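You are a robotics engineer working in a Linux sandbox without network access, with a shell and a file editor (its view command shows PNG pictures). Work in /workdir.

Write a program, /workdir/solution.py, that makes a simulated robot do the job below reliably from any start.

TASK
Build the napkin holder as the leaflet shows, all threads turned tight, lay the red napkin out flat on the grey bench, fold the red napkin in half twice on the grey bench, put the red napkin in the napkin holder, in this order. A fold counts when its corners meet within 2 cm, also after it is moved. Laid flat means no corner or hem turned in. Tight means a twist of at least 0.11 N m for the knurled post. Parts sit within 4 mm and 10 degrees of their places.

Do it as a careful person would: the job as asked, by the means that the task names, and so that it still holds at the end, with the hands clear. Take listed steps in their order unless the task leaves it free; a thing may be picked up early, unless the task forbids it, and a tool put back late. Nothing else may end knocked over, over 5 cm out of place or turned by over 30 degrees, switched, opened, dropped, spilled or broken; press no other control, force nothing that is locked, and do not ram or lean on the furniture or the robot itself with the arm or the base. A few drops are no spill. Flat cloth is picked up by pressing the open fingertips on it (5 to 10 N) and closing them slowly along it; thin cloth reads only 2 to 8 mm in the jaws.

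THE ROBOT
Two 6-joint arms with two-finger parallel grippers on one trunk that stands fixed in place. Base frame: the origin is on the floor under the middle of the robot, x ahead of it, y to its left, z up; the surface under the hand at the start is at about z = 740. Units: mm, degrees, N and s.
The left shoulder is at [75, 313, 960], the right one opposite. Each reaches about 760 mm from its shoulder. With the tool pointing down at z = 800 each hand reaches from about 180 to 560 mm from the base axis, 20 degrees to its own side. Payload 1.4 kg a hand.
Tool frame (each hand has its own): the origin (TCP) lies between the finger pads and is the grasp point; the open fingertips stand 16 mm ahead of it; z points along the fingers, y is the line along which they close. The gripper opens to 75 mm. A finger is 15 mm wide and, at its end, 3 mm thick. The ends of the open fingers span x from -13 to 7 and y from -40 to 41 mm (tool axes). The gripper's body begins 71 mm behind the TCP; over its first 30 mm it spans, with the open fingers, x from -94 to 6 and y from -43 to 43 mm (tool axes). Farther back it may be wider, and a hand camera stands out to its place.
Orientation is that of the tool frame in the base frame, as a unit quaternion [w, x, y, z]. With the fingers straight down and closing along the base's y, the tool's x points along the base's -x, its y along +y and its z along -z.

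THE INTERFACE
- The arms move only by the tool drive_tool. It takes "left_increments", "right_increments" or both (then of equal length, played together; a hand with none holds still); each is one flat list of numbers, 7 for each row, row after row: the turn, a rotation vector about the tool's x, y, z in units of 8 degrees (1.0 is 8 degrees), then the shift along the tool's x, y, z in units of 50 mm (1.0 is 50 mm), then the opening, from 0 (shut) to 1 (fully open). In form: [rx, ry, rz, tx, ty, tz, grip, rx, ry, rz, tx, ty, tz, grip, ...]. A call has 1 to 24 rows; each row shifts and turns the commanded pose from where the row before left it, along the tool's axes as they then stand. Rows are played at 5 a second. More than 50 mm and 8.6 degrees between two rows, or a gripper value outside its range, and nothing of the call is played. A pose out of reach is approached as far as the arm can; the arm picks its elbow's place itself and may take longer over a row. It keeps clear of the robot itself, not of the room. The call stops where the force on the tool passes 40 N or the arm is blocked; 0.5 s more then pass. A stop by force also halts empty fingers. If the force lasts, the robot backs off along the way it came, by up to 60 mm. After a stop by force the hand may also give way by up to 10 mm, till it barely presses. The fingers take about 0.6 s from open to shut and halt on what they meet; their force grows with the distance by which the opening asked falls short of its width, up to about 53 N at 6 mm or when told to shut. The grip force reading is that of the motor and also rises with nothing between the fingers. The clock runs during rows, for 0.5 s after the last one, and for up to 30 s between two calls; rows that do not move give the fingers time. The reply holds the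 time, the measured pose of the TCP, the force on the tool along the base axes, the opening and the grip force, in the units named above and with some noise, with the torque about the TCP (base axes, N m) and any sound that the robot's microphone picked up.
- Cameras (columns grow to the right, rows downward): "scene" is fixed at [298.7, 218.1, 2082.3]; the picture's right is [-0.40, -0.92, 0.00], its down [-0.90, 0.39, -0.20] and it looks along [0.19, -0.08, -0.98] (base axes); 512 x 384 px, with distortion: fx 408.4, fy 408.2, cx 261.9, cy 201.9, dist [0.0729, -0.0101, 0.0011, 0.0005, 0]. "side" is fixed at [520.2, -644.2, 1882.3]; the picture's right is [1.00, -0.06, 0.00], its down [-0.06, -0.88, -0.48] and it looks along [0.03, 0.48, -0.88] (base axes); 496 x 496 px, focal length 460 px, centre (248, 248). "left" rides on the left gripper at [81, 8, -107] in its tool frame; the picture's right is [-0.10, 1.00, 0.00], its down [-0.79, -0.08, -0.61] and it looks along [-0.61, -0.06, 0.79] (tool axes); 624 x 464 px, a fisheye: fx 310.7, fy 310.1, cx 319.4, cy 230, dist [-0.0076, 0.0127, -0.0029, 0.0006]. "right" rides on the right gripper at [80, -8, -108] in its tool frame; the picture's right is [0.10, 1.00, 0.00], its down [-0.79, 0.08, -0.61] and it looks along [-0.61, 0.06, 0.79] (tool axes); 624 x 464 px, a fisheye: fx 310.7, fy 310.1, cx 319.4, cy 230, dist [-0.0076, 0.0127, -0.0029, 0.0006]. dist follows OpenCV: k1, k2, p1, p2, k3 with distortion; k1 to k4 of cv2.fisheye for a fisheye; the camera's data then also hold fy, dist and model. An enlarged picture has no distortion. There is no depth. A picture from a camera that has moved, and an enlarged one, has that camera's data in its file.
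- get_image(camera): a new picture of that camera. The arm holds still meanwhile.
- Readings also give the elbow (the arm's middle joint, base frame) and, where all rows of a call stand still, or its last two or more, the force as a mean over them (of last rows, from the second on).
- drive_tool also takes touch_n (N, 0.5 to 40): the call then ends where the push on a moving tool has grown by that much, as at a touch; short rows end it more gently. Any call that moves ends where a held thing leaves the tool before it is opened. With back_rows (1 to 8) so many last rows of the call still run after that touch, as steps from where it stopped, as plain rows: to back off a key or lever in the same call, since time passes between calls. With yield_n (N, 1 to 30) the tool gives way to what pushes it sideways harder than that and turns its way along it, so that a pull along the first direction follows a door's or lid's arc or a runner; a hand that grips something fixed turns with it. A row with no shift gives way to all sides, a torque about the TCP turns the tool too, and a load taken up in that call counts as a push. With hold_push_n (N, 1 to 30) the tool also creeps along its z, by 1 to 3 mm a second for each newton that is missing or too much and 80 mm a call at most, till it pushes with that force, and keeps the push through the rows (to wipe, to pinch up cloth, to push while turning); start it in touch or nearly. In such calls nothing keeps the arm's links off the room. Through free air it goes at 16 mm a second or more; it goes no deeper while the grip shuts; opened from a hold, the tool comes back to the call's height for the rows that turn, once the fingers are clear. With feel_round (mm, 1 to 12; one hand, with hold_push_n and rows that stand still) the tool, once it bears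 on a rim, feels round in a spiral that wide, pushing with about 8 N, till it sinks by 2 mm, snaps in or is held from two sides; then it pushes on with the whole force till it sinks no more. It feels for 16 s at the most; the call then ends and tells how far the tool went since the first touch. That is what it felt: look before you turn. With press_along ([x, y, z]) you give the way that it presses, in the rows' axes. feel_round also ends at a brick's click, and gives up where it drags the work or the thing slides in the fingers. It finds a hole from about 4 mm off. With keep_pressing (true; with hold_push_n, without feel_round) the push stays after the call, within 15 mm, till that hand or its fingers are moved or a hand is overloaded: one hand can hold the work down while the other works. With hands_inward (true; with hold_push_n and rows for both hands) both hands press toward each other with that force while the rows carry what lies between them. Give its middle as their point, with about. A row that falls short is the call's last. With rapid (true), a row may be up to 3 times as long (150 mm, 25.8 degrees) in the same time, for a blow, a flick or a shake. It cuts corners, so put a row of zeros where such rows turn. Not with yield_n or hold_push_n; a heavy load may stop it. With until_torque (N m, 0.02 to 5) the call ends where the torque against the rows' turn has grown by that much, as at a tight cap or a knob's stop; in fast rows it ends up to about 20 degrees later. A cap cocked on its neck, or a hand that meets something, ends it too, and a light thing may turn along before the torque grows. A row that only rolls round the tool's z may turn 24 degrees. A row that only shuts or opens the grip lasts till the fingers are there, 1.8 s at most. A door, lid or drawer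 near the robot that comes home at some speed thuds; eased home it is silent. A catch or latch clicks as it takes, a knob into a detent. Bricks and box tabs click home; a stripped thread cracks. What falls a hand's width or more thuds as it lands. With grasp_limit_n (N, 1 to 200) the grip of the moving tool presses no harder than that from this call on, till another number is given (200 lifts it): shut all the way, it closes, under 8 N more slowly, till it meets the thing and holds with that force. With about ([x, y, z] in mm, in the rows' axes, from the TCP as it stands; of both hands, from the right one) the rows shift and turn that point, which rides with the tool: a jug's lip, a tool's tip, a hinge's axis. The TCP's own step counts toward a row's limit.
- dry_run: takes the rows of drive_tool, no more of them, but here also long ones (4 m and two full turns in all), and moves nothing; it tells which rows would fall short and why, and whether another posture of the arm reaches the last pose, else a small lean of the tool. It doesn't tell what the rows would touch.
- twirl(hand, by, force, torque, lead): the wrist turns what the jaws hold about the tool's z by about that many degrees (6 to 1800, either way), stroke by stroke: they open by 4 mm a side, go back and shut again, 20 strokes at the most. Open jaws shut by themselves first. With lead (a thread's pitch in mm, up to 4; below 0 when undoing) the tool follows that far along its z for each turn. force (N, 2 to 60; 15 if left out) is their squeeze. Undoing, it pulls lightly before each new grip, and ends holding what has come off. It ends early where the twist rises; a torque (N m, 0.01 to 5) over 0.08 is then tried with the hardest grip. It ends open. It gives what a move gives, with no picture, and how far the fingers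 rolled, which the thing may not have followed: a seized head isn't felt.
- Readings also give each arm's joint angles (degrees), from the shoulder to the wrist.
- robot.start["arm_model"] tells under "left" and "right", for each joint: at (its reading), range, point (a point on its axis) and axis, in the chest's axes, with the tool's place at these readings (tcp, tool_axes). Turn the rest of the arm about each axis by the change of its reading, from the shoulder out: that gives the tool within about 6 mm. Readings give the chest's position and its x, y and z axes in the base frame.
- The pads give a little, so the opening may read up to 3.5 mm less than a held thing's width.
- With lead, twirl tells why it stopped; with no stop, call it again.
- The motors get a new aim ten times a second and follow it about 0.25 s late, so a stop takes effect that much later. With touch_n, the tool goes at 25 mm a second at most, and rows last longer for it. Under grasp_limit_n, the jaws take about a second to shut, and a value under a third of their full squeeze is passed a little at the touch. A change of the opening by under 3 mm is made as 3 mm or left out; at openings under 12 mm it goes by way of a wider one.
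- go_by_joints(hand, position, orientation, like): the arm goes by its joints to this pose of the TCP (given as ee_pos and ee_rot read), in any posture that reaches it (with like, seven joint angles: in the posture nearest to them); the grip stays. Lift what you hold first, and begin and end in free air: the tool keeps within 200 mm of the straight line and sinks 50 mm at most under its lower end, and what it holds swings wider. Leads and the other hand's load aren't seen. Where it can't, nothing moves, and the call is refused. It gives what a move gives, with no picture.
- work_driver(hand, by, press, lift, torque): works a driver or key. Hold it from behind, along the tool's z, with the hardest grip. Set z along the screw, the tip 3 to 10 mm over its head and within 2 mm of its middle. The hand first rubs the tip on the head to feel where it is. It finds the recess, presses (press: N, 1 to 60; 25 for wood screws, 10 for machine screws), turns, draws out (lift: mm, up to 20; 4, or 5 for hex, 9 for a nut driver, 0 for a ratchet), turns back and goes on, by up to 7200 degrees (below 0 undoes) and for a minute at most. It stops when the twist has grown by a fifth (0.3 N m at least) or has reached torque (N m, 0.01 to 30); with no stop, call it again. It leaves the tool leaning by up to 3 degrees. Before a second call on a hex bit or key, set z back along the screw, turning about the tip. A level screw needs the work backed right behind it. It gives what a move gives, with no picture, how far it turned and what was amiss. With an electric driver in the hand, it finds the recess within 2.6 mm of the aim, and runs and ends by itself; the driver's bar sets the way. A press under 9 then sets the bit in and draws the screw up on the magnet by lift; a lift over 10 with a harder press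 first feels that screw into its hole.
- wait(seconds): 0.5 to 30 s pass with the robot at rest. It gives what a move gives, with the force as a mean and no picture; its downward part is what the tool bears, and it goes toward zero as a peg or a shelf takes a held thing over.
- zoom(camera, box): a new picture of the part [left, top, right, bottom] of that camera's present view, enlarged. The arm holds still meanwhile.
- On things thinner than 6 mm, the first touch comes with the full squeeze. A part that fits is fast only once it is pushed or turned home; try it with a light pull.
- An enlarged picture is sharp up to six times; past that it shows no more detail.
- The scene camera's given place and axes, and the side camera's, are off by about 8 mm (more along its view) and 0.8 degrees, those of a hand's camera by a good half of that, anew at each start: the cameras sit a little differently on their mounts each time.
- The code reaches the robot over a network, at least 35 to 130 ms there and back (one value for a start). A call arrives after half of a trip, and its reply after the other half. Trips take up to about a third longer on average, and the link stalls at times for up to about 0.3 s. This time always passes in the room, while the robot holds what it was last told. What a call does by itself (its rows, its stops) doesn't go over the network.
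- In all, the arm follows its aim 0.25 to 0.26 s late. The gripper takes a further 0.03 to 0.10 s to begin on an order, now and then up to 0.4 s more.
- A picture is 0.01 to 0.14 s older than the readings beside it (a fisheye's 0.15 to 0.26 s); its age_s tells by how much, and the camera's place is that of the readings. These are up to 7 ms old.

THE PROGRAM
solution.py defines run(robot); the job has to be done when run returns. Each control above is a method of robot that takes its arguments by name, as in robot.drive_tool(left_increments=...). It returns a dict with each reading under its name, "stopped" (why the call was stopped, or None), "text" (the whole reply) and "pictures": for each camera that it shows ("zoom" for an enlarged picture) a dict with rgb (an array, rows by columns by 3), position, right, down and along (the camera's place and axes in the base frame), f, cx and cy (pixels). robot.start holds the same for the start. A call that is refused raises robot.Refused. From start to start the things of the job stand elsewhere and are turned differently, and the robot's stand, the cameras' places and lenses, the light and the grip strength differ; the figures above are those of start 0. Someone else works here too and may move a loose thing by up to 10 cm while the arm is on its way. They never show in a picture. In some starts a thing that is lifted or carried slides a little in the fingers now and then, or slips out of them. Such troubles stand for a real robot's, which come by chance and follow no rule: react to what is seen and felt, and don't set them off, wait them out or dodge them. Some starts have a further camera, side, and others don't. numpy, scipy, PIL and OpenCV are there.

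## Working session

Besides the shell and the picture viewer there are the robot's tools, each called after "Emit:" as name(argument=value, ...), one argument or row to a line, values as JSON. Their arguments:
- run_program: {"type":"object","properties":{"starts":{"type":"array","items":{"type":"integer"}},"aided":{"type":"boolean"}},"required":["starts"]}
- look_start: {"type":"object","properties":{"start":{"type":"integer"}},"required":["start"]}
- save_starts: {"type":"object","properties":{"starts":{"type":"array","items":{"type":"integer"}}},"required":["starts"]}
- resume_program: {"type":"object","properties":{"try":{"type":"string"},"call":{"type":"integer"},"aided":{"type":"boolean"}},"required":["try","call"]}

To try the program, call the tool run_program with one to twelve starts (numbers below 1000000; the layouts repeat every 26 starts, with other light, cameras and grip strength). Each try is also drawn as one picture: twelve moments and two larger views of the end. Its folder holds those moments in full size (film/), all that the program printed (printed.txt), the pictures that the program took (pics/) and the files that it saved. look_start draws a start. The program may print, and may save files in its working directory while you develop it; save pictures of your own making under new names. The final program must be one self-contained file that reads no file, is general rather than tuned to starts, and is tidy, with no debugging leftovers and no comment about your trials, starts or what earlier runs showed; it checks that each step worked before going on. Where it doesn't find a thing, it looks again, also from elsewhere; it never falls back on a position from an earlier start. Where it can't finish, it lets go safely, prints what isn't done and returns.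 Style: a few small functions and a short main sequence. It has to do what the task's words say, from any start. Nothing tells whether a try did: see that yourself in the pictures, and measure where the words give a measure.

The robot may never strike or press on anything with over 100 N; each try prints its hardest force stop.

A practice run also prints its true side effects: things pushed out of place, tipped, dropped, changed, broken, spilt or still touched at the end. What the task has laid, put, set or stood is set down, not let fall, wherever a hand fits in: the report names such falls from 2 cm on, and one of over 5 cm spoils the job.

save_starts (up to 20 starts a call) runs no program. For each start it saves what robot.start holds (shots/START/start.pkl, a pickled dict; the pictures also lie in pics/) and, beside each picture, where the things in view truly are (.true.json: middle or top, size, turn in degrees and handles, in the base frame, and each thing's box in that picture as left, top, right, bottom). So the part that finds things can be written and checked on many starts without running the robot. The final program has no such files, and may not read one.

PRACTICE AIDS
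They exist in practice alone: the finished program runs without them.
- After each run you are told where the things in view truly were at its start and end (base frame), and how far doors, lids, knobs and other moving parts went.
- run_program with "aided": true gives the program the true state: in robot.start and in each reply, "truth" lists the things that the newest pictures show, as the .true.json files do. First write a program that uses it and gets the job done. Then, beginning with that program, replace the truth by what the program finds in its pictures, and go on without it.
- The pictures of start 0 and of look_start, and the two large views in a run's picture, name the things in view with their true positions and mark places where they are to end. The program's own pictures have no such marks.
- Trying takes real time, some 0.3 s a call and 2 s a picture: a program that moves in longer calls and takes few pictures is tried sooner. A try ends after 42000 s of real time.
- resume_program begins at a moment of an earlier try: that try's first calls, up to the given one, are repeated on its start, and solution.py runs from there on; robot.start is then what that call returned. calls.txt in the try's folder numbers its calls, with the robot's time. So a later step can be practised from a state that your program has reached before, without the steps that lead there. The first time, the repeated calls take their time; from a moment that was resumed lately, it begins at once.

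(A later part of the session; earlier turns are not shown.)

View /workdir/a.png

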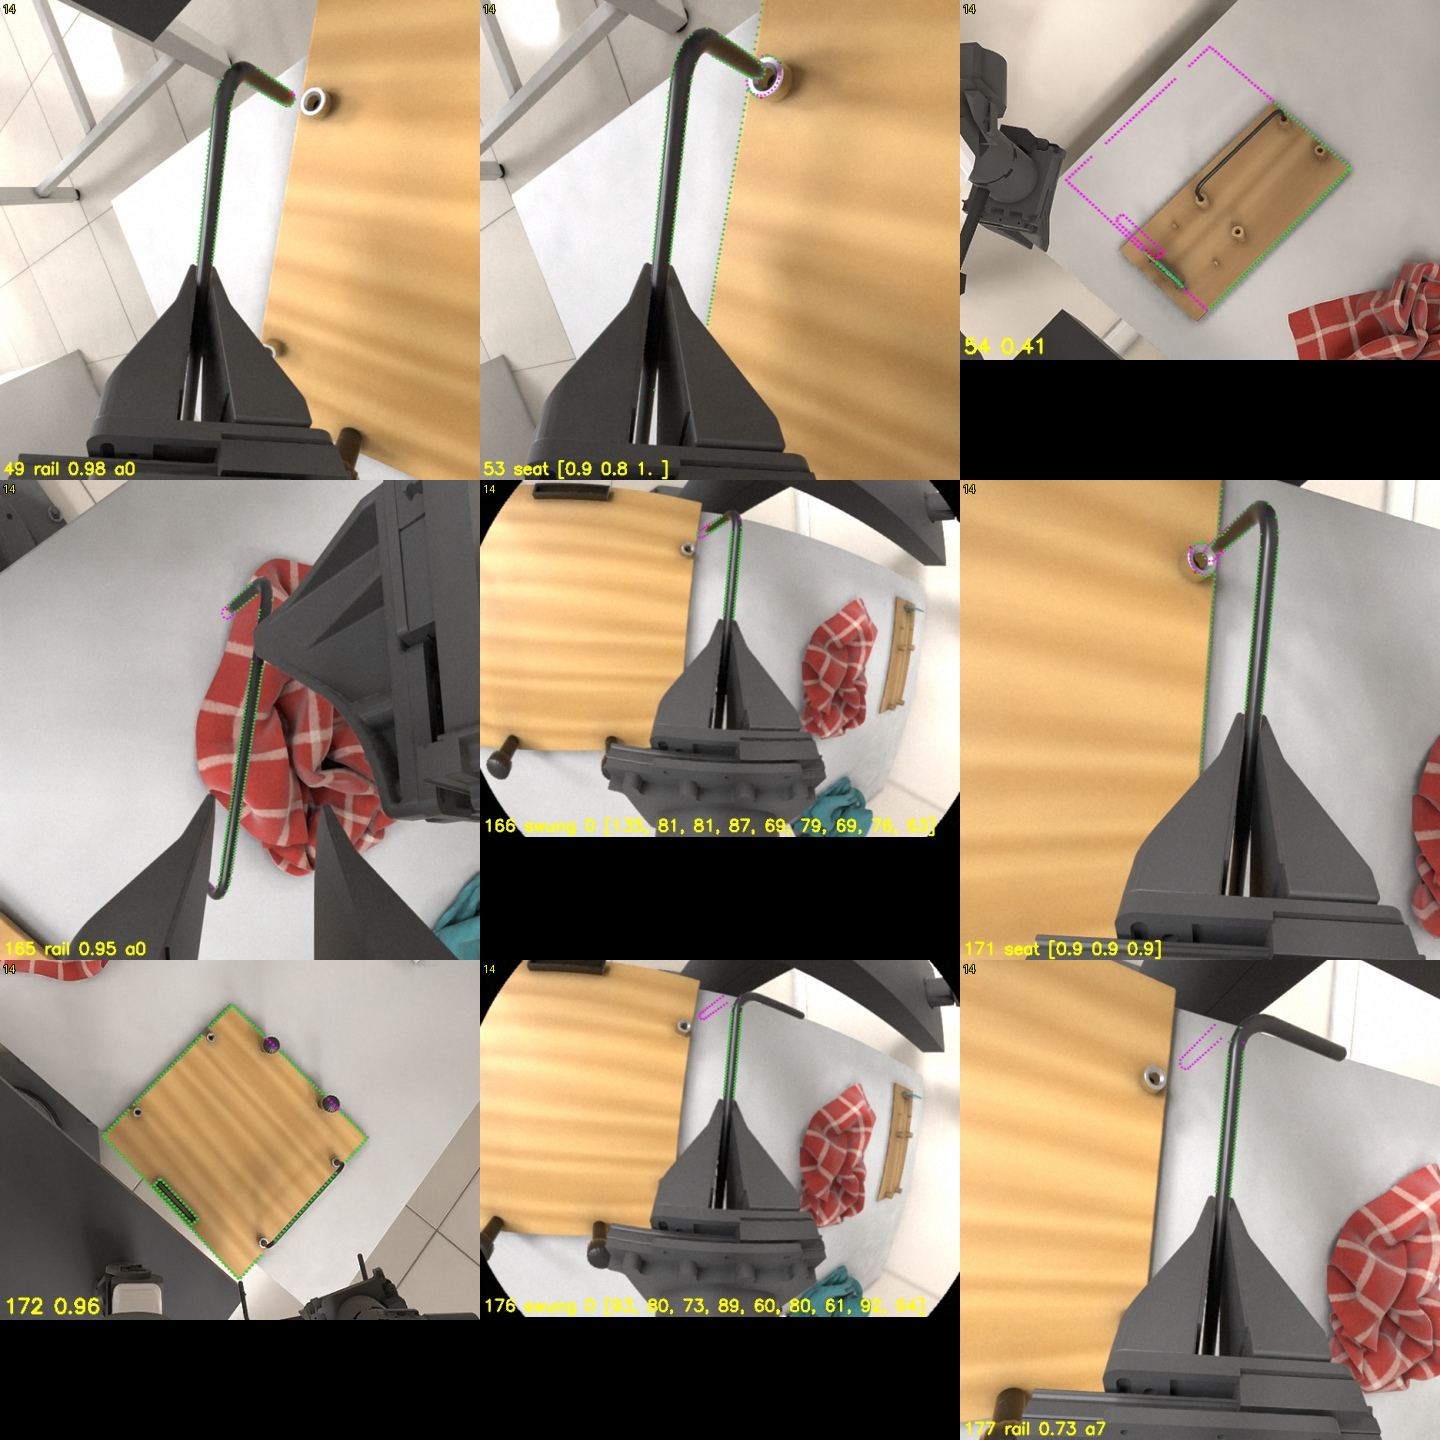

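```bash
cd /workdir && grep -n "checkpoint fit a rail" runs/054_start14/log.txt | head -3 && cat > dev/railt.py <<'EOF'
from util import *
c=calls(sys.argv[1]); a,b=int(sys.argv[2]),int(sys.argv[3]); name=sys.argv[4] if len(sys.argv)>4 else 'wire rail'
for i in range(a,b):
    k,arg,r=c[i]
    t=[t for t in r.get('truth',[]) if t['name']==name and 'centre' in t]
    if 'right_ee_pos' in r: last=r
    t=sorted(t,key=lambda t:norm(np.array(t['centre'])-last['right_ee_pos']))[:1]
    T=readpose(last,'right')
    print(i,k[:5],{k[0]:len(v)//7 for k,v in arg.items() if 'incr' in k},at(T).round(),T[:3,2].round(2),last['left_grip_width'],last['right_grip_width'],np.round(last['right_wrist_force']),[(x['centre'],x['yaw'],x['tilt']) for x in t])
EOF
python3 dev/railt.py 054_start14 342 376 | cut -c1-170
```

```text
83:[checkpoint fit a rail: call 323]
89:[checkpoint fit a rail: call 340]
110:[checkpoint fit a rail: call 459]Traceback (most recent call last):
  File "/workdir/dev/railt.py", line 7, in <module>
    t=sorted(t,key=lambda t:norm(np.array(t['centre'])-last['right_ee_pos']))[:1]
      ~~~~~~^^^^^^^^^^^^^^^^^^^^^^^^^^^^^^^^^^^^^^^^^^^^^^^^^^^^^^^^^^^^^^^^^
  File "/workdir/dev/railt.py", line 7, in <lambda>
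    t=sorted(t,key=lambda t:norm(np.array(t['centre'])-last['right_ee_pos']))[:1]
                                                       ^^^^
NameError: name 'last' is not defined. Did you mean: 'list'?
```

```bash
cd /workdir && sed -i 's/^for i in range(a,b):/last=[r for _,_,r in c[:a] if "right_ee_pos" in r][-1]\nfor i in range(a,b):/' dev/railt.py && python3 dev/railt.py 054_start14 328 366 | grep -v "zoom" | cut -c1-150
```

```text
328 get_i {} [ 420. -117.  936.] [-0.21  0.57 -0.8 ] 4.9 38.4 [-5. -0. -1.] [([418.0, -58.0, 866.0], 170.0, 38)]
330 drive {'r': 2} [415. -88. 901.] [-0.2   0.57 -0.79] 4.9 18.3 [ 1. -0.  0.] [([418.0, -58.0, 866.0], 170.0, 38)]
331 drive {'r': 1} [414. -87. 899.] [-0.22  0.58 -0.79] 4.9 18.3 [-4. -1. -0.] [([418.0, -58.0, 866.0], 170.0, 38)]
332 drive {'r': 1} [414. -86. 898.] [-0.21  0.58 -0.79] 4.9 18.3 [-4. -1.  0.] [([418.0, -58.0, 866.0], 170.0, 38)]
333 drive {'r': 1} [414. -86. 898.] [-0.21  0.58 -0.79] 4.9 18.3 [ 1. -0. -1.] [([418.0, -58.0, 866.0], 170.0, 38)]
334 drive {'r': 3} [412. -71. 886.] [-0.2   0.58 -0.79] 4.9 18.3 [-0. -1. -0.] [([418.0, -58.0, 866.0], 170.0, 38)]
335 drive {'r': 1} [409. -69. 879.] [-0.2   0.58 -0.79] 4.9 18.3 [-3. -1.  1.] [([418.0, -58.0, 866.0], 170.0, 38)]
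336 drive {'r': 2} [410. -69. 878.] [-0.2   0.58 -0.79] 4.9 4.9 [-2. -1. -1.] [([417.0, -58.0, 865.0], 169.0, 38)]
337 drive {'l': 2} [410. -69. 878.] [-0.2   0.58 -0.79] 15.0 4.9 [-1. -0. -0.] [([417.0, -58.0, 865.0], 169.0, 38)]
338 drive {'l': 2} [410. -69. 878.] [-0.2   0.58 -0.79] 15.0 4.9 [-1. -1. -1.] [([417.0, -58.0, 865.0], 169.0, 38)]
339 drive {'l': 24} [410. -69. 878.] [-0.2   0.58 -0.79] 15.0 4.9 [-2. -1. -0.] [([417.0, -58.0, 865.0], 169.0, 38)]
340 drive {'l': 1} [410. -69. 878.] [-0.2   0.58 -0.79] 15.0 4.9 [-2. -1.  0.] [([417.0, -58.0, 865.0], 169.0, 38)]
341 drive {'r': 13} [ 311. -410.  878.] [-0.54 -0.39 -0.74] 15.0 4.9 [-2.  0.  0.] [([308.0, -410.0, 843.0], -122.0, 2)]
342 get_i {} [ 311. -410.  878.] [-0.54 -0.39 -0.74] 15.0 4.9 [-2.  0.  0.] [([308.0, -410.0, 843.0], -122.0, 2)]
344 drive {'r': 3} [ 308. -410.  846.] [-0.52 -0.4  -0.75] 15.0 4.9 [-0.  1.  0.] [([305.0, -411.0, 811.0], -121.0, 3)]
345 drive {'r': 1} [ 307. -410.  846.] [-0.52 -0.41 -0.75] 15.0 4.9 [-1.  0.  1.] [([305.0, -411.0, 811.0], -120.0, 2)]
346 drive {'r': 1} [ 306. -410.  847.] [-0.53 -0.41 -0.74] 15.0 4.9 [-2.  1. -1.] [([303.0, -410.0, 812.0], -120.0, 2)]
347 get_i {} [ 306. -410.  847.] [-0.53 -0.41 -0.74] 15.0 4.9 [-2.  1. -1.] [([303.0, -410.0, 812.0], -120.0, 2)]
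349 drive {'r': 2} [ 302. -409.  834.] [-0.51 -0.41 -0.75] 15.0 4.9 [ 2.  0. -1.] [([300.0, -410.0, 798.0], -120.0, 2)]
350 drive {'r': 1} [ 299. -409.  833.] [-0.52 -0.41 -0.75] 15.0 4.9 [-5.  1.  1.] [([297.0, -409.0, 797.0], -120.0, 2)]
351 drive {'r': 1} [ 300. -410.  833.] [-0.52 -0.41 -0.75] 15.0 4.9 [-2.  1. -0.] [([297.0, -410.0, 798.0], -120.0, 2)]
352 drive {'r': 1} [ 300. -409.  834.] [-0.52 -0.41 -0.75] 15.0 4.9 [-1. -0. -0.] [([298.0, -409.0, 799.0], -120.0, 2)]
353 get_i {} [ 300. -409.  834.] [-0.52 -0.41 -0.75] 15.0 4.9 [-1. -0. -0.] [([298.0, -409.0, 799.0], -120.0, 2)]
355 drive {'r': 1} [ 301. -410.  830.] [-0.51 -0.41 -0.75] 15.0 4.9 [-3.  0.  2.] [([299.0, -410.0, 795.0], -120.0, 3)]
356 drive {'r': 1} [ 301. -409.  830.] [-0.51 -0.41 -0.75] 15.0 4.9 [2. 0. 0.] [([299.0, -410.0, 795.0], -120.0, 3)]
357 drive {'r': 1} [ 301. -409.  830.] [-0.51 -0.41 -0.75] 15.0 4.9 [ 4. -1.  0.] [([299.0, -409.0, 795.0], -120.0, 3)]
358 drive {'r': 1} [ 301. -409.  830.] [-0.51 -0.41 -0.75] 15.0 4.9 [-0. -2.  1.] [([299.0, -409.0, 795.0], -120.0, 3)]
359 drive {'r': 1} [ 301. -409.  830.] [-0.52 -0.41 -0.75] 15.0 4.9 [ 2. -1.  1.] [([299.0, -409.0, 795.0], -120.0, 3)]
360 drive {'r': 1} [ 301. -409.  830.] [-0.52 -0.41 -0.75] 15.0 4.9 [ 2. -0. -0.] [([299.0, -409.0, 795.0], -120.0, 3)]
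361 drive {'r': 6} [ 300. -410.  825.] [-0.52 -0.42 -0.74] 15.0 4.8 [-1.  0.  7.] [([299.0, -409.0, 790.0], -119.0, 6)]
362 drive {'r': 1} [ 299. -410.  826.] [-0.52 -0.42 -0.74] 15.0 4.8 [ 2.  0. -0.] [([299.0, -409.0, 790.0], -119.0, 6)]
363 drive {'r': 1} [ 299. -410.  826.] [-0.52 -0.42 -0.75] 15.0 4.9 [ 0. -0.  0.] [([299.0, -409.0, 791.0], -119.0, 6)]
364 drive {'r': 1} [ 299. -410.  828.] [-0.52 -0.42 -0.75] 15.0 4.9 [-0.  1.  0.] [([299.0, -409.0, 793.0], -119.0, 6)]
365 drive {'r': 1} [ 299. -410.  831.] [-0.51 -0.41 -0.75] 15.0 4.9 [0. 1. 1.] [([299.0, -409.0, 795.0], -118.0, 6)]
```

```bash
cd /workdir && grep -n "Trying\|pick \|meeting\|seated\|heard" runs/054_start14/log.txt | cut -c1-130 | tail -n +54 | head -24; sed -n 59,65p runs/054_start7/log.txt; sed -n 121,134p runs/054_start21/log.txt | cut -c1-100; grep -n "checkpoint" runs/054_start19/log.txt | sed -n 5,9p
```

```text
466:Trying again: a name plate does not go into its seat.
474:   pick left 3.934067812071646 124 54
477:   pick left 3.065178303999563 124 54
480:   meeting 33.133772402761366 57
486:Trying again: a name plate slipped out of the right hand.
517:   pick left -inf None None
518:Trying again: no hand can get at a name plate.
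550:   pick left -inf None None
551:Trying again: no hand can get at a name plate.
583:   pick left -inf None None
584:Trying again: no hand can get at a name plate.
613:   pick right -1.8396158935660187 133 54
617:   pick right -12.84673337665546 126 54
622:Trying again: a name plate is not where it was.
656:   pick left -inf None None
657:Trying again: no hand can get at a name plate.
686:   pick right -0.6642975878667379 133 54
690:   pick right -10.480229447255986 106 54
695:Trying again: a name plate is not where it was.
729:Trying again: a name plate is nowhere to be seen.
[checkpoint fit a rail: call 227]
   t21 0.91
   t22 0.99
   t23 rail 0.09 a2
   t24 rail 0.50 a7
   t25 rail 0.97 a0
   pick left -inf None None
   pick right 7.41421358085403 10 18
   t66 name plate 0.06 a2
Trying again: a name plate is not where it was.
[checkpoint fit a name plate: call 408]
   t67 0.94
   t68 1.00
   t69 name plate 0.43 a7
   t70 name plate 0.00 a2
   t71 name plate 0.09 a2
   t72 name plate 0.10 a2
   t73 name plate 0.21 a2
   t74 name plate 0.22 a2
   t75 name plate 0.09 a2
   t76 name plate 0.12 a2
64:[checkpoint fit a post: call 201]
70:[checkpoint fit a post: call 213]
76:[checkpoint fit a post: call 225]
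85:[checkpoint fit a post: call 249]
92:[checkpoint fit a post: call 261]
```

```bash
cd /workdir && sed -n 438,450p runs/054_start14/log.txt | cut -c1-130; python3 dev/tail.py 054_start19 5 194 | cut -c1-260; sh dev/t.sh 3 420 054_start7 25 054_start21 66 68 69 054_start19 19 21
```

```text
[checkpoint fit a name plate: call 1492]
   t227 0.97
   t228 1.00
   t229 name plate 0.95 a0
   t230 name plate 0.88 a0
   t231 holder 0.95
   t232 seat [0.9 0.9 1. ]
   t233 holder 0.94
   t234 seat [0.9 0.9 1. ]
   push name plate [0 0 0] [ 0.4  0.3 38.3  1.9 -0.1 -0.6] [ 0.  -0.8  1. ] 38.6 err [ 2.4 -5.2  6. ] tilt 2/1
   push name plate [0 3 0] [-0.3  1.1 36.5  1.5 -0.2 -0.7] [ 0.2 -0.2 -0.4] 36.5 err [ 2.  -6.1  5.2] tilt 1/0
   push name plate [ 0 -3  0] [-0.5  0.9 36.6  1.5  0.  -0.7] [0.  0.8 0.8] 36.9 err [ 2.2 -5.9  5.3] tilt 1/0
   push name plate [0 6 0] [ 0.4  0.6 36.7  1.2 -0.1 -0.6] [-0.2 -0.3  0.4] 36.8 err [ 2.3 -5.6  5.3] tilt 1/0
189 {'l': 3} L [194.2, 375.9, 838.7] 45.4 0.1 [0. 1. 1.] R [196.7, -479.4, 975.5] 33.3 0.0 [-0. -0. -0.]  tops so far: 1
190 {'l': 11} L [187.9, 469.7, 977.8] 45.4 0.0 [ 1. -1. -1.] R [196.7, -479.4, 975.5] 33.3 0.0 [-0.  2.  1.]  tops so far: 1
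191 {'r': 3} L [187.9, 469.7, 977.8] 45.4 0.0 [ 1. -1. -1.] R [196.7, -479.4, 975.5] 33.3 0.1 [0. 0. 1.]  tops so far: 1
```

View /workdir/a.png

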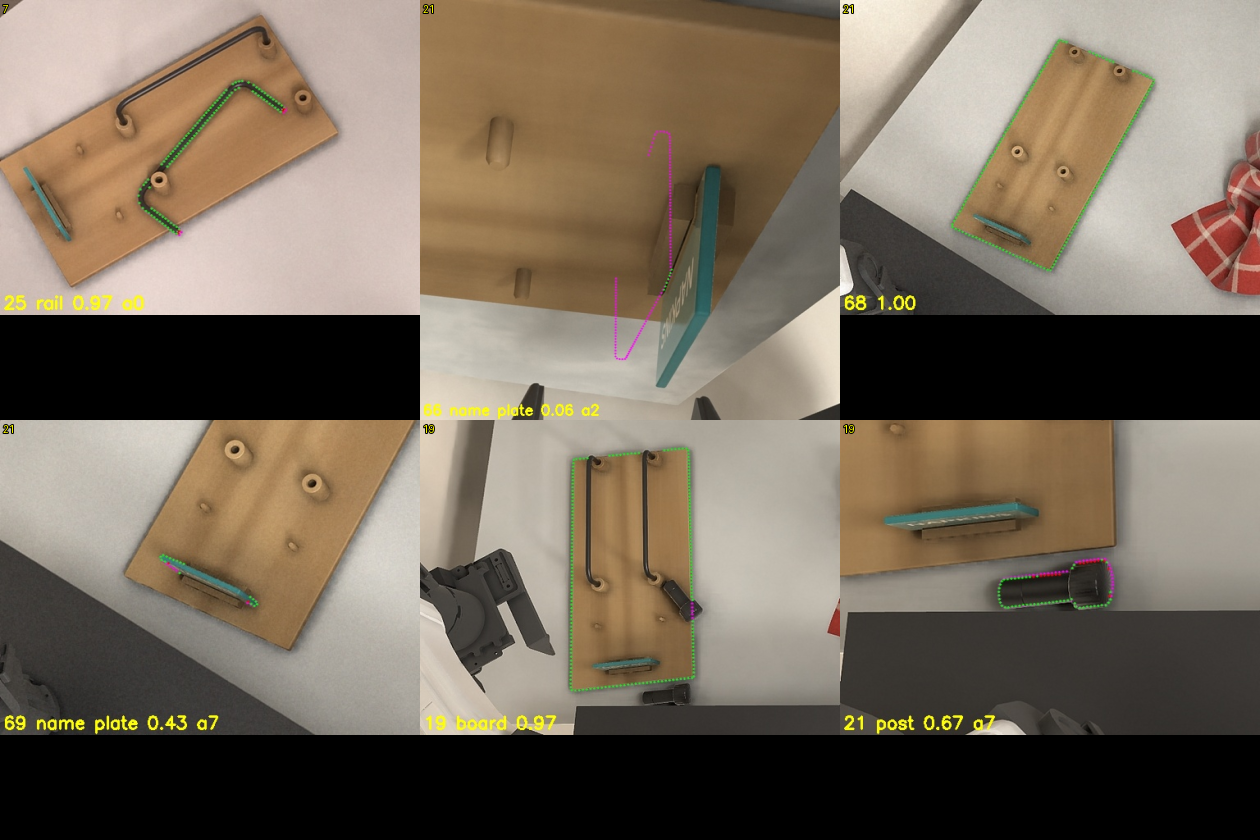

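```bash
cd /workdir && cat > dev/blk.py <<'EOF'
from util import *
run=sys.argv[1]; c=calls(run); side=sys.argv[2]
for i in range(int(sys.argv[3]),int(sys.argv[4])):
    k,a,r=c[i]
    if side+'_increments' in a:
        T=readpose(r,side); b=place_balls(T,hand_balls(r[side+'_grip_width'])); d=TRUNK[0].distance(b[:,:3])-b[:,3]
        t=r['text']; j=t.find('hand'); 
        msg=[l for l in t.split('\n') if 'reach' in l or 'blocked' in l or 'clear' in l or 'itself' in l]
        print(i,len(a[side+'_increments'])//7,at(T).round(),T[:3,2].round(2),T[:3,0].round(1),'gap',d.min().round(),hand_balls(r[side+'_grip_width'])[d.argmin()].round(),np.round(inverse(1 if side=='left' else -1,T)),[m[:150] for m in msg][:1])
EOF
python3 dev/blk.py 054_start19 left 184 192; python3 dev/blk.py 054_start19 left 232 246;  python3 dev/blk.py 054_start14 right 1510 1516
```

```text
187 13 [194. 376. 839.] [-0.13  0.14 -0.98] [-0.  -1.  -0.1] gap 18.0 [ 4. 25.  0.  3.] [-31. -10. 147.  45. 101.  57.] ["left hand out of reach, approached as far as the arm can: row 12 (row 12: the arm would meet the robot's body; short by 13.0 mm and 5.0 degrees)"]
188 3 [194. 376. 839.] [-0.13  0.14 -0.98] [-0.  -1.  -0.1] gap 18.0 [ 4. 25.  0.  3.] [-31. -10. 147.  45. 101.  57.] ["left hand out of reach, approached as far as the arm can: row 1 (row 1: the arm would meet the robot's body; short by 9.0 mm and 4.0 degrees)"]
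189 3 [194. 376. 839.] [-0.13  0.14 -0.98] [-0.  -1.  -0.1] gap 18.0 [ 4. 25.  0.  3.] [-31. -10. 147.  45. 101.  58.] ["left hand out of reach, approached as far as the arm can: row 1 (row 1: the arm would meet the robot's body; short by 9.0 mm and 4.0 degrees)"]
190 11 [188. 470. 978.] [ 0.05  0.06 -1.  ] [-0.8 -0.5 -0.1] gap 130.0 [  6. -24.  14.   2.] [-50.  -8. 112.  72.  90. -18.] []
235 12 [195. 376. 834.] [-0.14  0.16 -0.98] [ 0.  -1.  -0.2] gap 19.0 [-14.  25.   0.   3.] [-31.  -9. 147.  44. 102.  63.] ["left hand out of reach, approached as far as the arm can: row 11 (row 11: the arm would meet the robot's body; short by 6.0 mm and 3.0 degrees)"]
236 3 [195. 376. 834.] [-0.15  0.15 -0.98] [ 0.  -1.  -0.2] gap 18.0 [-14.  25.   0.   3.] [-31.  -9. 147.  44. 102.  63.] ["left hand out of reach, approached as far as the arm can: row 1 (row 1: the arm would meet the robot's body; short by 3.0 mm and 1.0 degrees)"]
239 2 [195. 376. 834.] [-0.15  0.16 -0.98] [ 0.  -1.  -0.2] gap 26.0 [-21.  18. -10.   4.] [-30.  -9. 147.  44. 102.  63.] ["left hand out of reach, approached as far as the arm can: row 1 (row 1: the arm would meet the robot's body; short by 25.0 mm and 1.0 degrees)"]
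240 1 [193. 376. 819.] [-0.14  0.17 -0.98] [ 0.  -1.  -0.2] gap 21.0 [ -1.  23. -32.   8.] [-31.  -7. 150.  39. 102.  63.] ["left hand out of reach, approached as far as the arm can: row 1 (row 1: the arm would meet the robot's body; short by 26.0 mm and 1.0 degrees)"]
241 1 [192. 376. 819.] [-0.15  0.16 -0.98] [ 0.  -1.  -0.2] gap 20.0 [-27.  20. -20.   6.] [-31.  -7. 150.  39. 102.  63.] ["left hand out of reach, approached as far as the arm can: row 1 (row 1: the arm would meet the robot's body; short by 29.0 mm and 1.0 degrees)"]
242 1 [192. 376. 819.] [-0.15  0.16 -0.98] [ 0.  -1.  -0.2] gap 20.0 [-27.  20. -20.   6.] [-31.  -7. 150.  39. 102.  63.] ["left hand out of reach, approached as far as the arm can: row 1 (row 1: the arm would meet the robot's body; short by 29.0 mm and 1.0 degrees)"]
243 3 [192. 376. 819.] [-0.15  0.16 -0.98] [ 0.  -1.  -0.2] gap 20.0 [-27.  20. -20.   6.] [-31.  -7. 150.  39. 102.  63.] ["left hand out of reach, approached as far as the arm can: row 1 (row 1: the arm would meet the robot's body; short by 8.0 mm and 0.0 degrees)"]
244 2 [192. 376. 819.] [-0.15  0.16 -0.98] [ 0.  -1.  -0.2] gap 20.0 [-27.  20. -20.   6.] [-31.  -7. 150.  39. 102.  63.] ["left hand out of reach, approached as far as the arm can: row 1 (row 1: the arm would meet the robot's body; short by 25.0 mm and 1.0 degrees)"]
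245 2 [192. 376. 819.] [-0.15  0.16 -0.98] [ 0.  -1.  -0.2] gap 20.0 [-27.  20. -20.   6.] [-31.  -7. 150.  39. 102.  63.] ["left hand out of reach, approached as far as the arm can: row 1 (row 1: the arm would meet the robot's body; short by 26.0 mm and 1.0 degrees)"]
1510 1 [ 189. -304.  821.] [-0.08  0.03 -1.  ] [0.2 1.  0. ] gap 23.0 [-34. -10. -32.   8.] [-21. -14. 156.  43.  90.  77.] ["right hand out of reach, approached as far as the arm can: row 1 (row 1: the arm would meet the robot's body; short by 6.0 mm and 1.0 degrees)"]
1513 2 [ 189. -304.  821.] [-0.08  0.03 -1.  ] [0.2 1.  0. ] gap 23.0 [-34. -10. -32.   8.] [-21. -14. 156.  43.  90.  77.] ["right hand out of reach, approached as far as the arm can: row 1 (row 1: the arm would meet the robot's body; short by 10.0 mm and 1.0 degrees)"]
1514 1 [ 189. -304.  821.] [-0.08  0.03 -1.  ] [0.2 1.  0. ] gap 23.0 [-34. -10. -32.   8.] [-21. -14. 156.  43.  90.  77.] ["right hand out of reach, approached as far as the arm can: row 1 (row 1: the arm would meet the robot's body; short by 15.0 mm and 1.0 degrees)"]
1515 1 [ 189. -304.  821.] [-0.08  0.03 -1.  ] [0.2 1.  0. ] gap 23.0 [-34. -10. -32.   8.] [-21. -14. 156.  43.  90.  77.] ["right hand out of reach, approached as far as the arm can: row 1 (row 1: the arm would meet the robot's body; short by 15.0 mm and 1.0 degrees)"]
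```

```bash
cd /workdir && PYTHONPATH=dev python3 - <<'EOF'
from sub import sub
sub('a_geometry.py', '''def arm_frames(side, q):
    """Poses of the shoulder, elbow, wrist and tool; side is 1 for left and -1 for right."""
    upper = pose(shoulder(side)) @ turn(Z, -side * q[0]) @ shift(20) @ turn(Y, q[1])
    fore = upper @ shift(z=UPPER_ARM) @ turn(Y, q[2] - 90)
    wrist = fore @ shift(245, 0, 60) @ turn(Y, q[3] - 90)
    hand = wrist @ shift(z=-WRIST_DROP) @ turn(X, side * (q[4] - 90)) @ turn(Z, side * q[5])
''', '''def turns(axis, degrees):
    """Poses turned about one axis by one or many angles."""
    cross, angles = np.pad(np.cross(np.eye(3), axis), (0, 1)), np.radians(degrees)[..., None, None]
    return np.eye(4) + np.sin(angles) * cross + (1 - np.cos(angles)) * (cross @ cross)


def arm_frames(side, q):
    """Poses of the shoulder, elbow, wrist and tool; side is 1 for left and -1 for right."""
    q = np.moveaxis(q, -1, 0)
    upper = pose(shoulder(side)) @ turns(Z, -side * q[0]) @ shift(20) @ turns(Y, q[1])
    fore = upper @ shift(z=UPPER_ARM) @ turns(Y, q[2] - 90)
    wrist = fore @ shift(245, 0, 60) @ turns(Y, q[3] - 90)
    hand = wrist @ shift(z=-WRIST_DROP) @ turns(X, side * (q[4] - 90)) @ turns(Z, side * q[5])
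''')
sub('b_robot.py', '''    def motors(self, tool):
        """What the motors read at a true pose."""''', '''    def motors(self, tool):
        """What the motors read at one or many true poses."""''')
sub('c_plan.py', '''TRUNK = [Block(shift(0, 0, 822), (148, 420, 22)), Block(shift(0, 0, 1000), (0, 0, 600), 45)]
''', '''TRUNK = [Block(shift(0, 0, 822), (148, 420, 22), 21), Block(shift(0, 0, 1000), (0, 0, 600), 45)]
''')
sub('c_plan.py', '''        """The trunk and bench, and walls that may stand beside and behind the bench."""
        x, y = BENCH_SIZE / 2
        return TRUNK + [Block(self.bench @ shift(z=-200), (x, y, 200)),
                        Block(self.bench @ shift(y=y + 215), (2000, 200, 2000)),
                        Block(self.bench @ shift(x=x + 200), (200, 2000, 2000))]
''', '''        """The bench, and walls that may stand beside and behind it."""
        x, y = BENCH_SIZE / 2
        return [Block(self.bench @ shift(z=-200), (x, y, 200)), Block(self.bench @ shift(y=y + 215), (2000, 200, 2000)),
                Block(self.bench @ shift(x=x + 200), (200, 2000, 2000))]
''')
sub('c_plan.py', '''        points = np.einsum("nij,kj->nki", tools[:, :3, :3], balls[:, :3]) + tools[:, None, :3, 3]
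        least = np.full(len(tools), 200.0)
''', '''        points, least = place_balls(tools, balls)[..., :3], trunk_gap(hand, tools, balls)
''')
sub('c_plan.py', '''def ball_gap(a, b):''', '''def trunk_gap(hand, tools, balls):
    """The room left to the robot's own trunk, which it keeps clear of by its motors' readings."""
    points = place_balls(hand.motors(tools), balls)[..., :3]
    return np.min([block.distance(points) - balls[:, 3] for block in TRUNK], (0, -1))


def ball_gap(a, b):''')
sub('c_plan.py', '''def rest(room, *hands):
    for hand in hands:
        if apart(hand.aim, rest_pose(hand))[0] > 15:
            travel(room, hand, rest_pose(hand))


def park_pose(hand):
    return shift(190, 470 * hand.side, 980) @ turn(Z, 30 * hand.side) @ DOWN


def park(room, *hands):
    """Move hands out of the scene camera's way."""
    for hand in hands:
        if apart(hand.aim, park_pose(hand))[0] > 15:
            travel(room, hand, park_pose(hand))
''', '''def park_pose(room, hand):
    """A pose far to the hand's own side, clear of the walls."""
    for y, yaw in ((470, 30), (470, 0), (445, 0), (420, 0), (395, 0), (370, 0)):
        tool = shift(200, y * hand.side, 980) @ turn(Z, yaw * hand.side) @ DOWN
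        balls = place_balls(tool, hand_balls(JAW_SPAN))
        if min((wall.distance(balls[:, :3]) - balls[:, 3]).min() for wall in room.fixtures()) > 20:
            break
    return tool


def park(room, *hands):
    """Move hands out of the scene camera's way."""
    for hand in hands:
        if apart(hand.aim, park_pose(room, hand))[0] > 15:
            travel(room, hand, park_pose(room, hand))
''')
sub('d_survey.py', '''if inward else park_pose(hand))''', '''if inward else park_pose(room, hand))''')
# rails
sub('e_parts.py', '''    grips += [g for y in (-52, 52) for g in grips_along(shift(y=y, z=56), 6, (90, -90, 70, -70, 110, -110), (0, 20, -20, 35, -35), 13)]
    last = grips_along(shift(z=56), 6, (0, 12, -12, 24, -24, 36, -36), (0, 15, -15, 30, -30))
''', '''    grips += [g for y in (-52, 52, -62, 62, -26, 26, 0) for g in grips_along(shift(y=y, z=56), 6, (90, -90, 70, -70, 110, -110), (0, 20, -20, 35, -35), 13)]
    last = grips_along(shift(z=56), 6, (0, 7, -7, 14, -14), (0, 15, -15, 30, -30, 42, -42))
''')
sub('e_parts.py', '''    room.heap = heap_blocks(plan, napkin, 60)
''', '''    room.heap = heap_blocks(plan, napkin, 34)
''')
sub('e_parts.py', '''def measure(room, part, view, mm, degrees, axes=np.eye(4)):
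    """Correct a part's pose from a picture; tells whether it was seen."""
    share, found = match(room, part, enlarge(room, view, part, 2 * np.max(mm) + 3), mm, degrees, axes)
    if share > 0.62:
        part.pose = found
        print("      ", truth_of(room, part))
    return share > 0.62
''', '''def measure(room, part, view, mm, degrees, axes=np.eye(4), least=0.62):
    """Correct a part's pose from a picture; tells whether it was seen."""
    share, found = match(room, part, enlarge(room, view, part, 2 * np.max(mm) + 3), mm, degrees, axes)
    if share > least:
        part.pose = found
        print("      ", truth_of(room, part))
    return share > least


def sight_board(room, view, guess):
    """How well a hand's camera shows the parts board near a pose, and the pose that fits best."""
    camera, board = [view.tool, view.hand.mount], Unknown(guess, (7, 7, 3), (1.5, 1.5, 2.5))
    sight = Sight(view, camera, [board], BOARD, own_hand(view, camera))
    share = fit([sight], [board], WIDE_SEARCH[2:])
    trace(sight, f"board {share:.2f}")
    return share, board.value
''')
sub('e_parts.py', '''        if measure(room, part, rig.overview(), (4, 4, 1), (2, 2, 3)):
''', '''        if measure(room, part, rig.overview(), (4, 4, 1), (2, 2, 3), least=0.3 if part.kind is PLATE else 0.62):
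''')
sub('f_assemble.py', '''    camera, options = [view.tool, view.hand.mount], []
    for angle in (0, 15, -15, 30, -30, 50, -50, 70, -70):
        bar = Unknown(rail.pose @ shift(z=56) @ turn(Y, angle), 2, (3, 7, 3))
        sight = Sight(view, camera, [bar, shift(z=-56)], RAIL.solids, own_hand(view, camera))
        fit([sight], [bar], NEAR_SEARCH)
        options.append((3 * sight.matched() - sight.expected - 15 * (angle != 0), resolve(sight.body) if angle else rail.pose, sight, angle))
''', '''    camera, options = [view.tool, view.hand.mount], []
    legs = [Solid(solid.points, solid.look if solid.points[:, 2].min() < 45 else None) for solid in RAIL.solids]
    for angle in range(-135, 136, 15):
        bar = Unknown(rail.pose @ shift(z=56) @ turn(Y, angle), (1, 3, 2), (2, 6, 1))
        sight = Sight(view, camera, [bar, shift(z=-56)], legs, own_hand(view, camera))
        fit([sight], [bar], NEAR_SEARCH[1:])
        options.append((4 * sight.matched() - 3 * sight.expected - 12 * (angle != 0), rail.pose @ shift(z=56) @ turn(Y, angle + bar.step[4] * 6 * (angle != 0)) @ shift(z=-56), sight, angle))
''')
sub('f_assemble.py', '''    scores = np.where(margins > -2, margins''', '''    scores = np.where(margins > -2 - 2 * room.mishaps, margins''')
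sub('f_assemble.py', '''            part.pose = seen
            close_on(room, hand, part, number, opening)
            way = lift_out(room, hand, part)
            if check_grasp(room, hand):
                return
''', '''            part.pose, stood = seen, part.on_board
            close_on(room, hand, part, number, opening)
            way = lift_out(room, hand, part)
            if check_grasp(room, hand) and not (stood and board_lifted(room, hand, way[0])):
                return
''')
sub('f_assemble.py', '''        view = hand.picture()
        seen = grounded(room, part, view) if measure(room, part, view, (6, 6, 3), 8) else None
''', '''        view = hand.picture()
        share, board = sight_board(room, view, room.board) if part.on_board else (0, None)
        if share > 0.7:
            part.pose = board @ part.stand
        seen = grounded(room, part, view) if measure(room, part, view, (6, 6, 3), 8) else None
''')
sub('f_assemble.py', '''def grounded(room, part, view):''', '''def board_lifted(room, hand, gripped_at):
    """Whether the parts board has come up with a part that sticks in its stand."""
    view = hand.picture()
    (lying, _), (lifted, _) = (sight_board(room, view, guess) for guess in (room.board, hand.pose @ inv(gripped_at) @ room.board))
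    return lifted > max(lying + 0.1, 0.45)


def grounded(room, part, view):''')
sub('f_assemble.py', '''            if not np.any((np.minimum(hand.slack(tools), hand.slack(moved(tools, 45 * Z))) > 3) & (tools[:, 2, 2] < -0.7)):
''', '''            good = (np.minimum(hand.slack(tools), hand.slack(moved(tools, 45 * Z))) > 3) & (tools[:, 2, 2] < -0.7)
            if not np.any(good & (trunk_gap(hand, tools, hand_balls(16)) > 5)):
''')
sub('f_assemble.py', '''    elif right.grip >= part.kind.last:
''', '''    elif right.grip >= part.kind.last or apart(inv(right.grasp), part.kind.grips[right.grip])[1] > 20:
''')
sub('f_assemble.py', '''(180, 160, 200, 140, 220, 120, 240, 100, 260, 80, 280), sockets)''', '''(180, 160, 200, 140, 220, 120, 240, 100, 260, 80, 280, 0), sockets)''')
EOF
grep -n "turns" src/e_parts.py src/f_assemble.py src/d_survey.py | head -20; grep -n "TRUNK\|fixtures\|park_pose" src/*.py dev/plates.py
```

```text
src/e_parts.py:14:    def __init__(self, name, solids, hulls, grips, last_grips, turns, rests, mouth):
src/e_parts.py:24:        self.turns = np.array([turn(Z, a) for a in turns])
src/f_assemble.py:19:    tools = (holder @ part.seat @ kind.turns)[:, None] @ kind.grips[:kind.last]
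src/f_assemble.py:302:    """Correct the pose of a part that is held over its seat; returns the holder's pose as seen with it."""
src/f_assemble.py:320:    """Bring the held part close over its seat; returns the seat's pose as the hand sees it."""
src/f_assemble.py:322:    tools = room.holder @ part.seat @ kind.turns @ inv(hand.grasp)
src/f_assemble.py:329:    turned = part.seat @ kind.turns[np.argmax(np.minimum(slack, 6) + liking)]
src/f_assemble.py:342:    """Lower the held part into its seat, trying round about till its foot gets down to `depth`; returns the aim that holds it there."""
src/f_assemble.py:447:            tools = ((holder @ part.seat @ part.kind.turns)[:, None] @ part.kind.grips[:part.kind.last]).reshape(-1, 4, 4)
src/d_survey.py:65:def oriented(view, guess, turns, mark, look, before):
src/d_survey.py:66:    """Of the turns of a board that look alike, the one nearest to how it stood, or with its mark where the picture has it."""
src/d_survey.py:67:    options = [guess @ turn(Z, a) for a in turns]
src/c_plan.py:5:TRUNK = [Block(shift(0, 0, 822), (148, 420, 22), 21), Block(shift(0, 0, 1000), (0, 0, 600), 45)]
src/c_plan.py:6:TRUNK += [Block(shift(60, y, 900), (0, 0, 80), 68) for y in (-300, 300)]
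src/c_plan.py:22:    def fixtures(self):
src/c_plan.py:29:        blocks = self.fixtures() + self.heap + self.clutter
src/c_plan.py:72:    return np.min([block.distance(points) - balls[:, 3] for block in TRUNK], (0, -1))
src/c_plan.py:131:def park_pose(room, hand):
src/c_plan.py:136:        if min((wall.distance(balls[:, :3]) - balls[:, 3]).min() for wall in room.fixtures()) > 20:
src/c_plan.py:144:        if apart(hand.aim, park_pose(room, hand))[0] > 15:
src/c_plan.py:145:            travel(room, hand, park_pose(room, hand))
src/d_survey.py:103:            travel(room, hand, shift(240, 130 * hand.side, 990) @ turn(Z, -25 * hand.side) @ DOWN if inward else park_pose(room, hand))
src/f_assemble.py:66:        backdrop = min(ball_gap(np.c_[behind, np.zeros(len(behind))], big), *(block.distance(behind).min() for block in TRUNK))
src/f_assemble.py:249:        if gaps.max() > 14 and min(block.distance(spot + 765 * Z) for block in room.obstacles([part])[len(room.fixtures()):]) > 20:
dev/plates.py:5:    for h in room.rig.hands: h.command=h.read=park_pose(h)
```

```bash
cd /workdir && sed -i 's/\bturns(\(axis\|X\|Y\|Z\)/swivel(\1/g' src/a_geometry.py && python3 build.py && cat > dev/feas.py <<'EOF'
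from layouts import *
import time, lib
lib.print=lambda *a:None
class FR(FakeRobot):
    def get_image(s,camera): return s.start
def room_of(i):
    room=true_room(i); room.rig.robot=FR(i); room.rig.overview=lambda: View(room.rig.robot.start['pictures']['scene'])
    find_clutter(room); list_parts(room)
    for h in room.rig.hands: h.command=h.read=park_pose(room,h)
    return room
if __name__=='__main__':
  for i in map(int,sys.argv[1:]):
    room=room_of(i); out=[i,int(at(room.rig.left.aim)[1])]; t=time.time()
    posts=[t for t in room.T['knurled post'] if 'centre' in t]
    for p,tt in zip(room.parts[:2],posts): p.pose=bedded(room,POST,flat_pose(*tt['centre'][:2],tt['yaw'])@POST.rests[0])
    if not workable(room,room.holder,4):
        try:
            g,by=plan_drag(room); room.holder=dragged(room.holder,carry(room.holder@g,(0,0,16)),by); out+=['drag',int(norm(by)),int(heading(by))]
        except Exception as e: out+=['NODRAG']
    for p in room.parts:
        if p.pose is None: continue
        w=seating_grips(room,p); k=p.kind
        r=[choose_pick(room,h,p,w) for h in room.rig.hands]; h=int(r[1][0]>r[0][0]); s,n,o=r[h]
        if n is None: out.append('| NONE')
        else:
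            m=plan_meeting(room,room.rig.left,p,inv(k.grips[n]),k.widths[n],*w) if h==0 else (99,0,n)
            out.append(f"| {k.name[0]} {'LR'[h]} {s:.0f} m{m[0]:.0f} g{m[2]} seat{seat_margins(room,p,room.holder).max():.0f}")
        p.fast=True; p.on_board=False; p.pose=room.holder@p.seat
    print(*out,round(time.time()-t),flush=True)
EOF
cd dev && (python3 feas.py 0 1 2 3 4 5 6 7 8 9 10 11 12 > /tmp/f1 2>&1 & python3 feas.py 13 14 15 16 17 19 20 21 22 23 24 25 > /tmp/f2 2>&1; wait; cat /tmp/f1 /tmp/f2)
```

```text
0 469 drag 110 -160 | p L 8 m30 g19 seat36 | p L 8 m37 g19 seat17 | r L 8 m29 g64 seat25 | r L 8 m29 g50 seat42 | n L 4 m14 g66 seat24 19
1 469 | p L 8 m29 g0 seat27 | p L 6 m31 g1 seat40 | r L 8 m29 g64 seat50 | r L 8 m29 g50 seat26 | n L 7 m25 g51 seat20 13
2 469 drag 95 140 | p L 8 m35 g21 seat19 | p L 8 m32 g1 seat36 | r L 8 m29 g64 seat42 | r L 8 m29 g64 seat30 | n L 7 m25 g51 seat24 19
3 469 | p L 5 m28 g21 seat40 | p L 8 m33 g0 seat31 | r L 7 m28 g65 seat34 | r L 7 m37 g56 seat58 | n L 6 m21 g51 seat13 12
4 445 drag 125 180 | p L 8 m34 g18 seat33 | p L 8 m34 g18 seat19 | r L 8 m29 g64 seat50 | r L 8 m29 g64 seat43 | n L -1 m-inf gNone seat24 17
5 469 drag 95 180 | p L 1 m32 g2 seat38 | p L 8 m35 g18 seat18 | r L 8 m29 g64 seat15 | r L 8 m29 g50 seat46 | n L 7 m25 g51 seat21 13
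6 445 | p L 5 m29 g0 seat18 | p L 8 m37 g19 seat35 | r L 8 m29 g50 seat42 | r L 8 m28 g50 seat38 | n R 6 m99 g66 seat24 20
7 469 | p L 8 m29 g0 seat40 | p L 8 m34 g18 seat29 | r L 8 m29 g64 seat39 | r L 8 m29 g50 seat36 | n L 7 m25 g51 seat24 19
8 469 drag 80 160 | p L 8 m33 g0 seat43 | p L 8 m33 g0 seat38 | r L 8 m34 g57 seat57 | r L 8 m34 g57 seat52 | n L 5 m17 g12 seat10 12
9 469 | p L 8 m33 g0 seat43 | p L 8 m33 g0 seat34 | r L 8 m29 g50 seat43 | r L 8 m29 g64 seat46 | n L 7 m25 g51 seat21 17
10 445 | p L 8 m34 g2 seat20 | p L 8 m33 g0 seat19 | r L 7 m34 g60 seat58 | r L 7 m34 g60 seat54 | n L 7 m25 g51 seat24 19
11 395 drag 65 180 | p L 8 m29 g0 seat37 | p L 8 m33 g0 seat42 | r L 7 m33 g60 seat54 | r L 7 m34 g56 seat50 | n L 5 m17 g55 seat11 12
12 469 | p L 8 m29 g0 seat26 | p L 8 m33 g0 seat40 | r L 8 m29 g50 seat42 | r L 8 m29 g50 seat23 | n L 7 m25 g51 seat23 13
13 469 drag 95 180 | p L 6 m31 g23 seat40 | p L 8 m33 g0 seat43 | r L 7 m31 g60 seat51 | r L 7 m37 g56 seat57 | n L 6 m23 g51 seat10 25
14 469 drag 65 180 | p L 8 m33 g0 seat20 | p L 8 m33 g0 seat29 | r L 7 m33 g46 seat44 | r L 7 m37 g56 seat59 | n L 5 m17 g12 seat24 21
15 445 drag 35 -160 | p L 8 m31 g18 seat38 | p L 6 m32 g0 seat18 | r L 8 m29 g64 seat13 | r L 8 m29 g64 seat51 | n R 7 m99 g66 seat20 13
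16 395 drag 65 180 | p L -8 m23 g0 seat29 | p L 8 m33 g0 seat39 | r L 7 m34 g60 seat58 | r L 6 m22 g55 seat29 | n L 5 m17 g55 seat9 13
17 469 drag 20 180 | p L 3 m32 g2 seat37 | p L 5 m36 g17 seat18 | r L 8 m29 g64 seat16 | r L 8 m29 g50 seat44 | n L 7 m25 g51 seat24 16
19 469 | p L 8 m33 g0 seat40 | p L 2 m36 g2 seat28 | r L -1 m-inf gNone seat-38 | r L 8 m29 g50 seat38 | n L 7 m25 g51 seat24 16
20 445 drag 155 160 | p L 8 m37 g3 seat22 | p L 8 m37 g19 seat19 | r L 8 m34 g57 seat57 | r L 8 m34 g57 seat53 | n L 5 m17 g12 seat24 19
21 445 drag 35 180 | p L 8 m29 g0 seat36 | p L 8 m34 g18 seat19 | r L 8 m29 g50 seat32 | r L 8 m29 g64 seat41 | n R 7 m99 g10 seat24 22
22 469 drag 95 180 | p L 8 m31 g18 seat19 | p L 6 m36 g5 seat36 | r L 8 m29 g50 seat42 | r L 8 m29 g50 seat37 | n L 7 m25 g51 seat24 17
23 469 | p L 8 m33 g0 seat27 | p L 8 m33 g0 seat40 | r L 8 m29 g64 seat38 | r L 8 m29 g64 seat35 | n L 7 m25 g51 seat24 21
24 469 drag 155 -140 | p L 8 m37 g3 seat22 | p L 5 m31 g1 seat19 | r L 7 m34 g60 seat57 | r L 7 m34 g60 seat54 | n L 7 m25 g51 seat24 17
25 469 drag 65 180 | p L 8 m31 g18 seat37 | p L 8 m32 g1 seat42 | r L 7 m34 g60 seat53 | r L 7 m35 g56 seat50 | n L 6 m21 g51 seat13 14
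```

```bash
cd /workdir && PYTHONPATH=dev python3 - <<'EOF'
from sub import sub
sub('f_assemble.py', '''    upright, aside = -kind.grips[:kind.last, 2, 2], np.abs(kind.grips[:kind.last, 1, 3])
    numbers = np.flatnonzero(margins > min(4, margins.max() - 1))
    return numbers, (np.minimum(margins, 8) + 40 * (upright - 1) - aside / 5)[numbers]
''', '''    grips, numbers = kind.grips[:kind.last], np.flatnonzero(margins > min(4, margins.max() - 6))
    askew = 40 * (1 + grips[:, 2, 2]) + 25 * np.abs(grips[:, 2, 1]) + np.abs(grips[:, 1, 3]) / 5
    return numbers, (np.minimum(margins, 8) - askew)[numbers]
''')
sub('f_assemble.py', '''def seat_margins(room, part, holder):''', '''def seat_margins(room, part):''')
sub('f_assemble.py', '''    tools = (holder @ part.seat @ kind.turns)[:, None] @ kind.grips[:kind.last]
''', '''    tools = (room.holder @ part.seat @ kind.turns)[:, None] @ kind.grips[:kind.last]
''')
sub('f_assemble.py', '''inv(holder @ inv(room.holder)) @ tools, kind''', '''tools, kind''')
sub('f_assemble.py', '''seat_margins(room, part, room.holder)''', '''seat_margins(room, part)''')
EOF
python3 build.py; cd dev; sed -i 's/seat_margins(room,p,room.holder)/seat_margins(room,p)/' feas.py; python3 - <<'EOF'
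from feas import *
for i in (19,4,16):
    room=room_of(i); print(i,[(b.centre.round(),b.half.round()) for b in room.heap+room.clutter])
room=room_of(4); p=room.parts[4]
for q in room.parts[:4]: q.fast=True;q.on_board=False;q.pose=room.holder@q.seat
for h in room.rig.hands:
    m,o=pick_margins(room,h,p); T=p.pose@PLATE.grips
    print(h.name,p.middle,[(n,round(m[n],1),round(float(h.slack(T[n])))) for n in range(PLATE.last,PLATE.last+24)])
EOF
python3 feas.py 0 3 8 15
```

```text
19 [(array([368.,  82., 740.]), array([ 65., 103.,   4.])), (array([793., 207., 740.]), array([107.,  85.,  60.])), (array([ 852., -172.,  740.]), array([ 37.,  15., 250.])), (array([ 803., -329.,  740.]), array([ 15.,  37., 250.])), (array([ 674., -369.,  740.]), array([ 75., 155., 250.]))]
4 [(array([401.,   8., 740.]), array([66., 96.,  4.])), (array([843., 102., 740.]), array([104.,  85.,  60.])), (array([ 843., -558.,  740.]), array([ 35.,  83., 250.]))]
16 [(array([502., -98., 740.]), array([ 81., 105.,   4.])), (array([914.,  31., 740.]), array([100.,  84.,  60.])), (array([ 878., -633.,  740.]), array([ 16.,  33., 250.])), (array([ 864., -360.,  740.]), array([ 61.,  31., 250.]))]
left [315.25 322.19 769.  ] [(70, np.float64(6.0), 40), (71, np.float64(6.0), 35), (72, np.float64(6.0), 44), (73, np.float64(6.0), 25), (74, np.float64(-101.4), 50), (75, np.float64(-30.3), 12), (76, np.float64(-212.6), 40), (77, np.float64(-inf), -2), (78, np.float64(-290.6), 26), (79, np.float64(-inf), -20), (80, np.float64(-inf), 8), (81, np.float64(-inf), -41), (82, np.float64(6.0), 29), (83, np.float64(6.0), 41), (84, np.float64(6.0), 18), (85, np.float64(6.0), 47), (86, np.float64(-inf), 6), (87, np.float64(6.0), 45), (88, np.float64(-inf), -8), (89, np.float64(6.0), 35), (90, np.float64(-inf), -25), (91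, np.float64(-6.7), 20), (92, np.float64(-inf), -43), (93, np.float64(-inf), 3)]
right [315.25 322.19 769.  ] [(70, np.float64(-inf), -125), (71, np.float64(-inf), -55), (72, np.float64(-inf), -186), (73, np.float64(-inf), -101), (74, np.float64(-inf), -197), (75, np.float64(-inf), -200), (76, np.float64(-inf), -209), (77, np.float64(-inf), -212), (78, np.float64(-inf), -220), (79, np.float64(-inf), -225), (80, np.float64(-inf), -232), (81, np.float64(-inf), -237), (82, np.float64(-inf), -78), (83, np.float64(-inf), -33), (84, np.float64(-inf), -42), (85, np.float64(-inf), -27), (86, np.float64(-inf), -16), (87, np.float64(-inf), -28), (88, np.float64(-inf), 3), (89, np.float64(-inf), -31), (90, np.float64(-36.5), 17), (91, np.float64(-inf), -38), (92, np.float64(-inf), 26), (93, np.float64(-inf), -49)]
0 469 drag 110 -160 | p L 8 m30 g19 seat36 | p L 8 m37 g19 seat17 | r L 7 m29 g8 seat25 | r L 7 m32 g8 seat42 | n L 4 m14 g66 seat24 22
3 469 | p L 5 m28 g21 seat40 | p L 8 m33 g0 seat31 | r L 6 m25 g37 seat34 | r L 7 m34 g4 seat58 | n L 6 m21 g51 seat13 12
8 469 drag 80 160 | p L 8 m33 g0 seat43 | p L 8 m33 g0 seat38 | r L 7 m28 g57 seat57 | r L 8 m30 g29 seat52 | n L 5 m17 g12 seat10 13
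15 445 drag 35 -160 | p L 8 m31 g18 seat38 | p L 6 m32 g0 seat18 | r L 7 m28 g60 seat13 | r L 7 m32 g8 seat51 | n R 7 m99 g66 seat20 15
```

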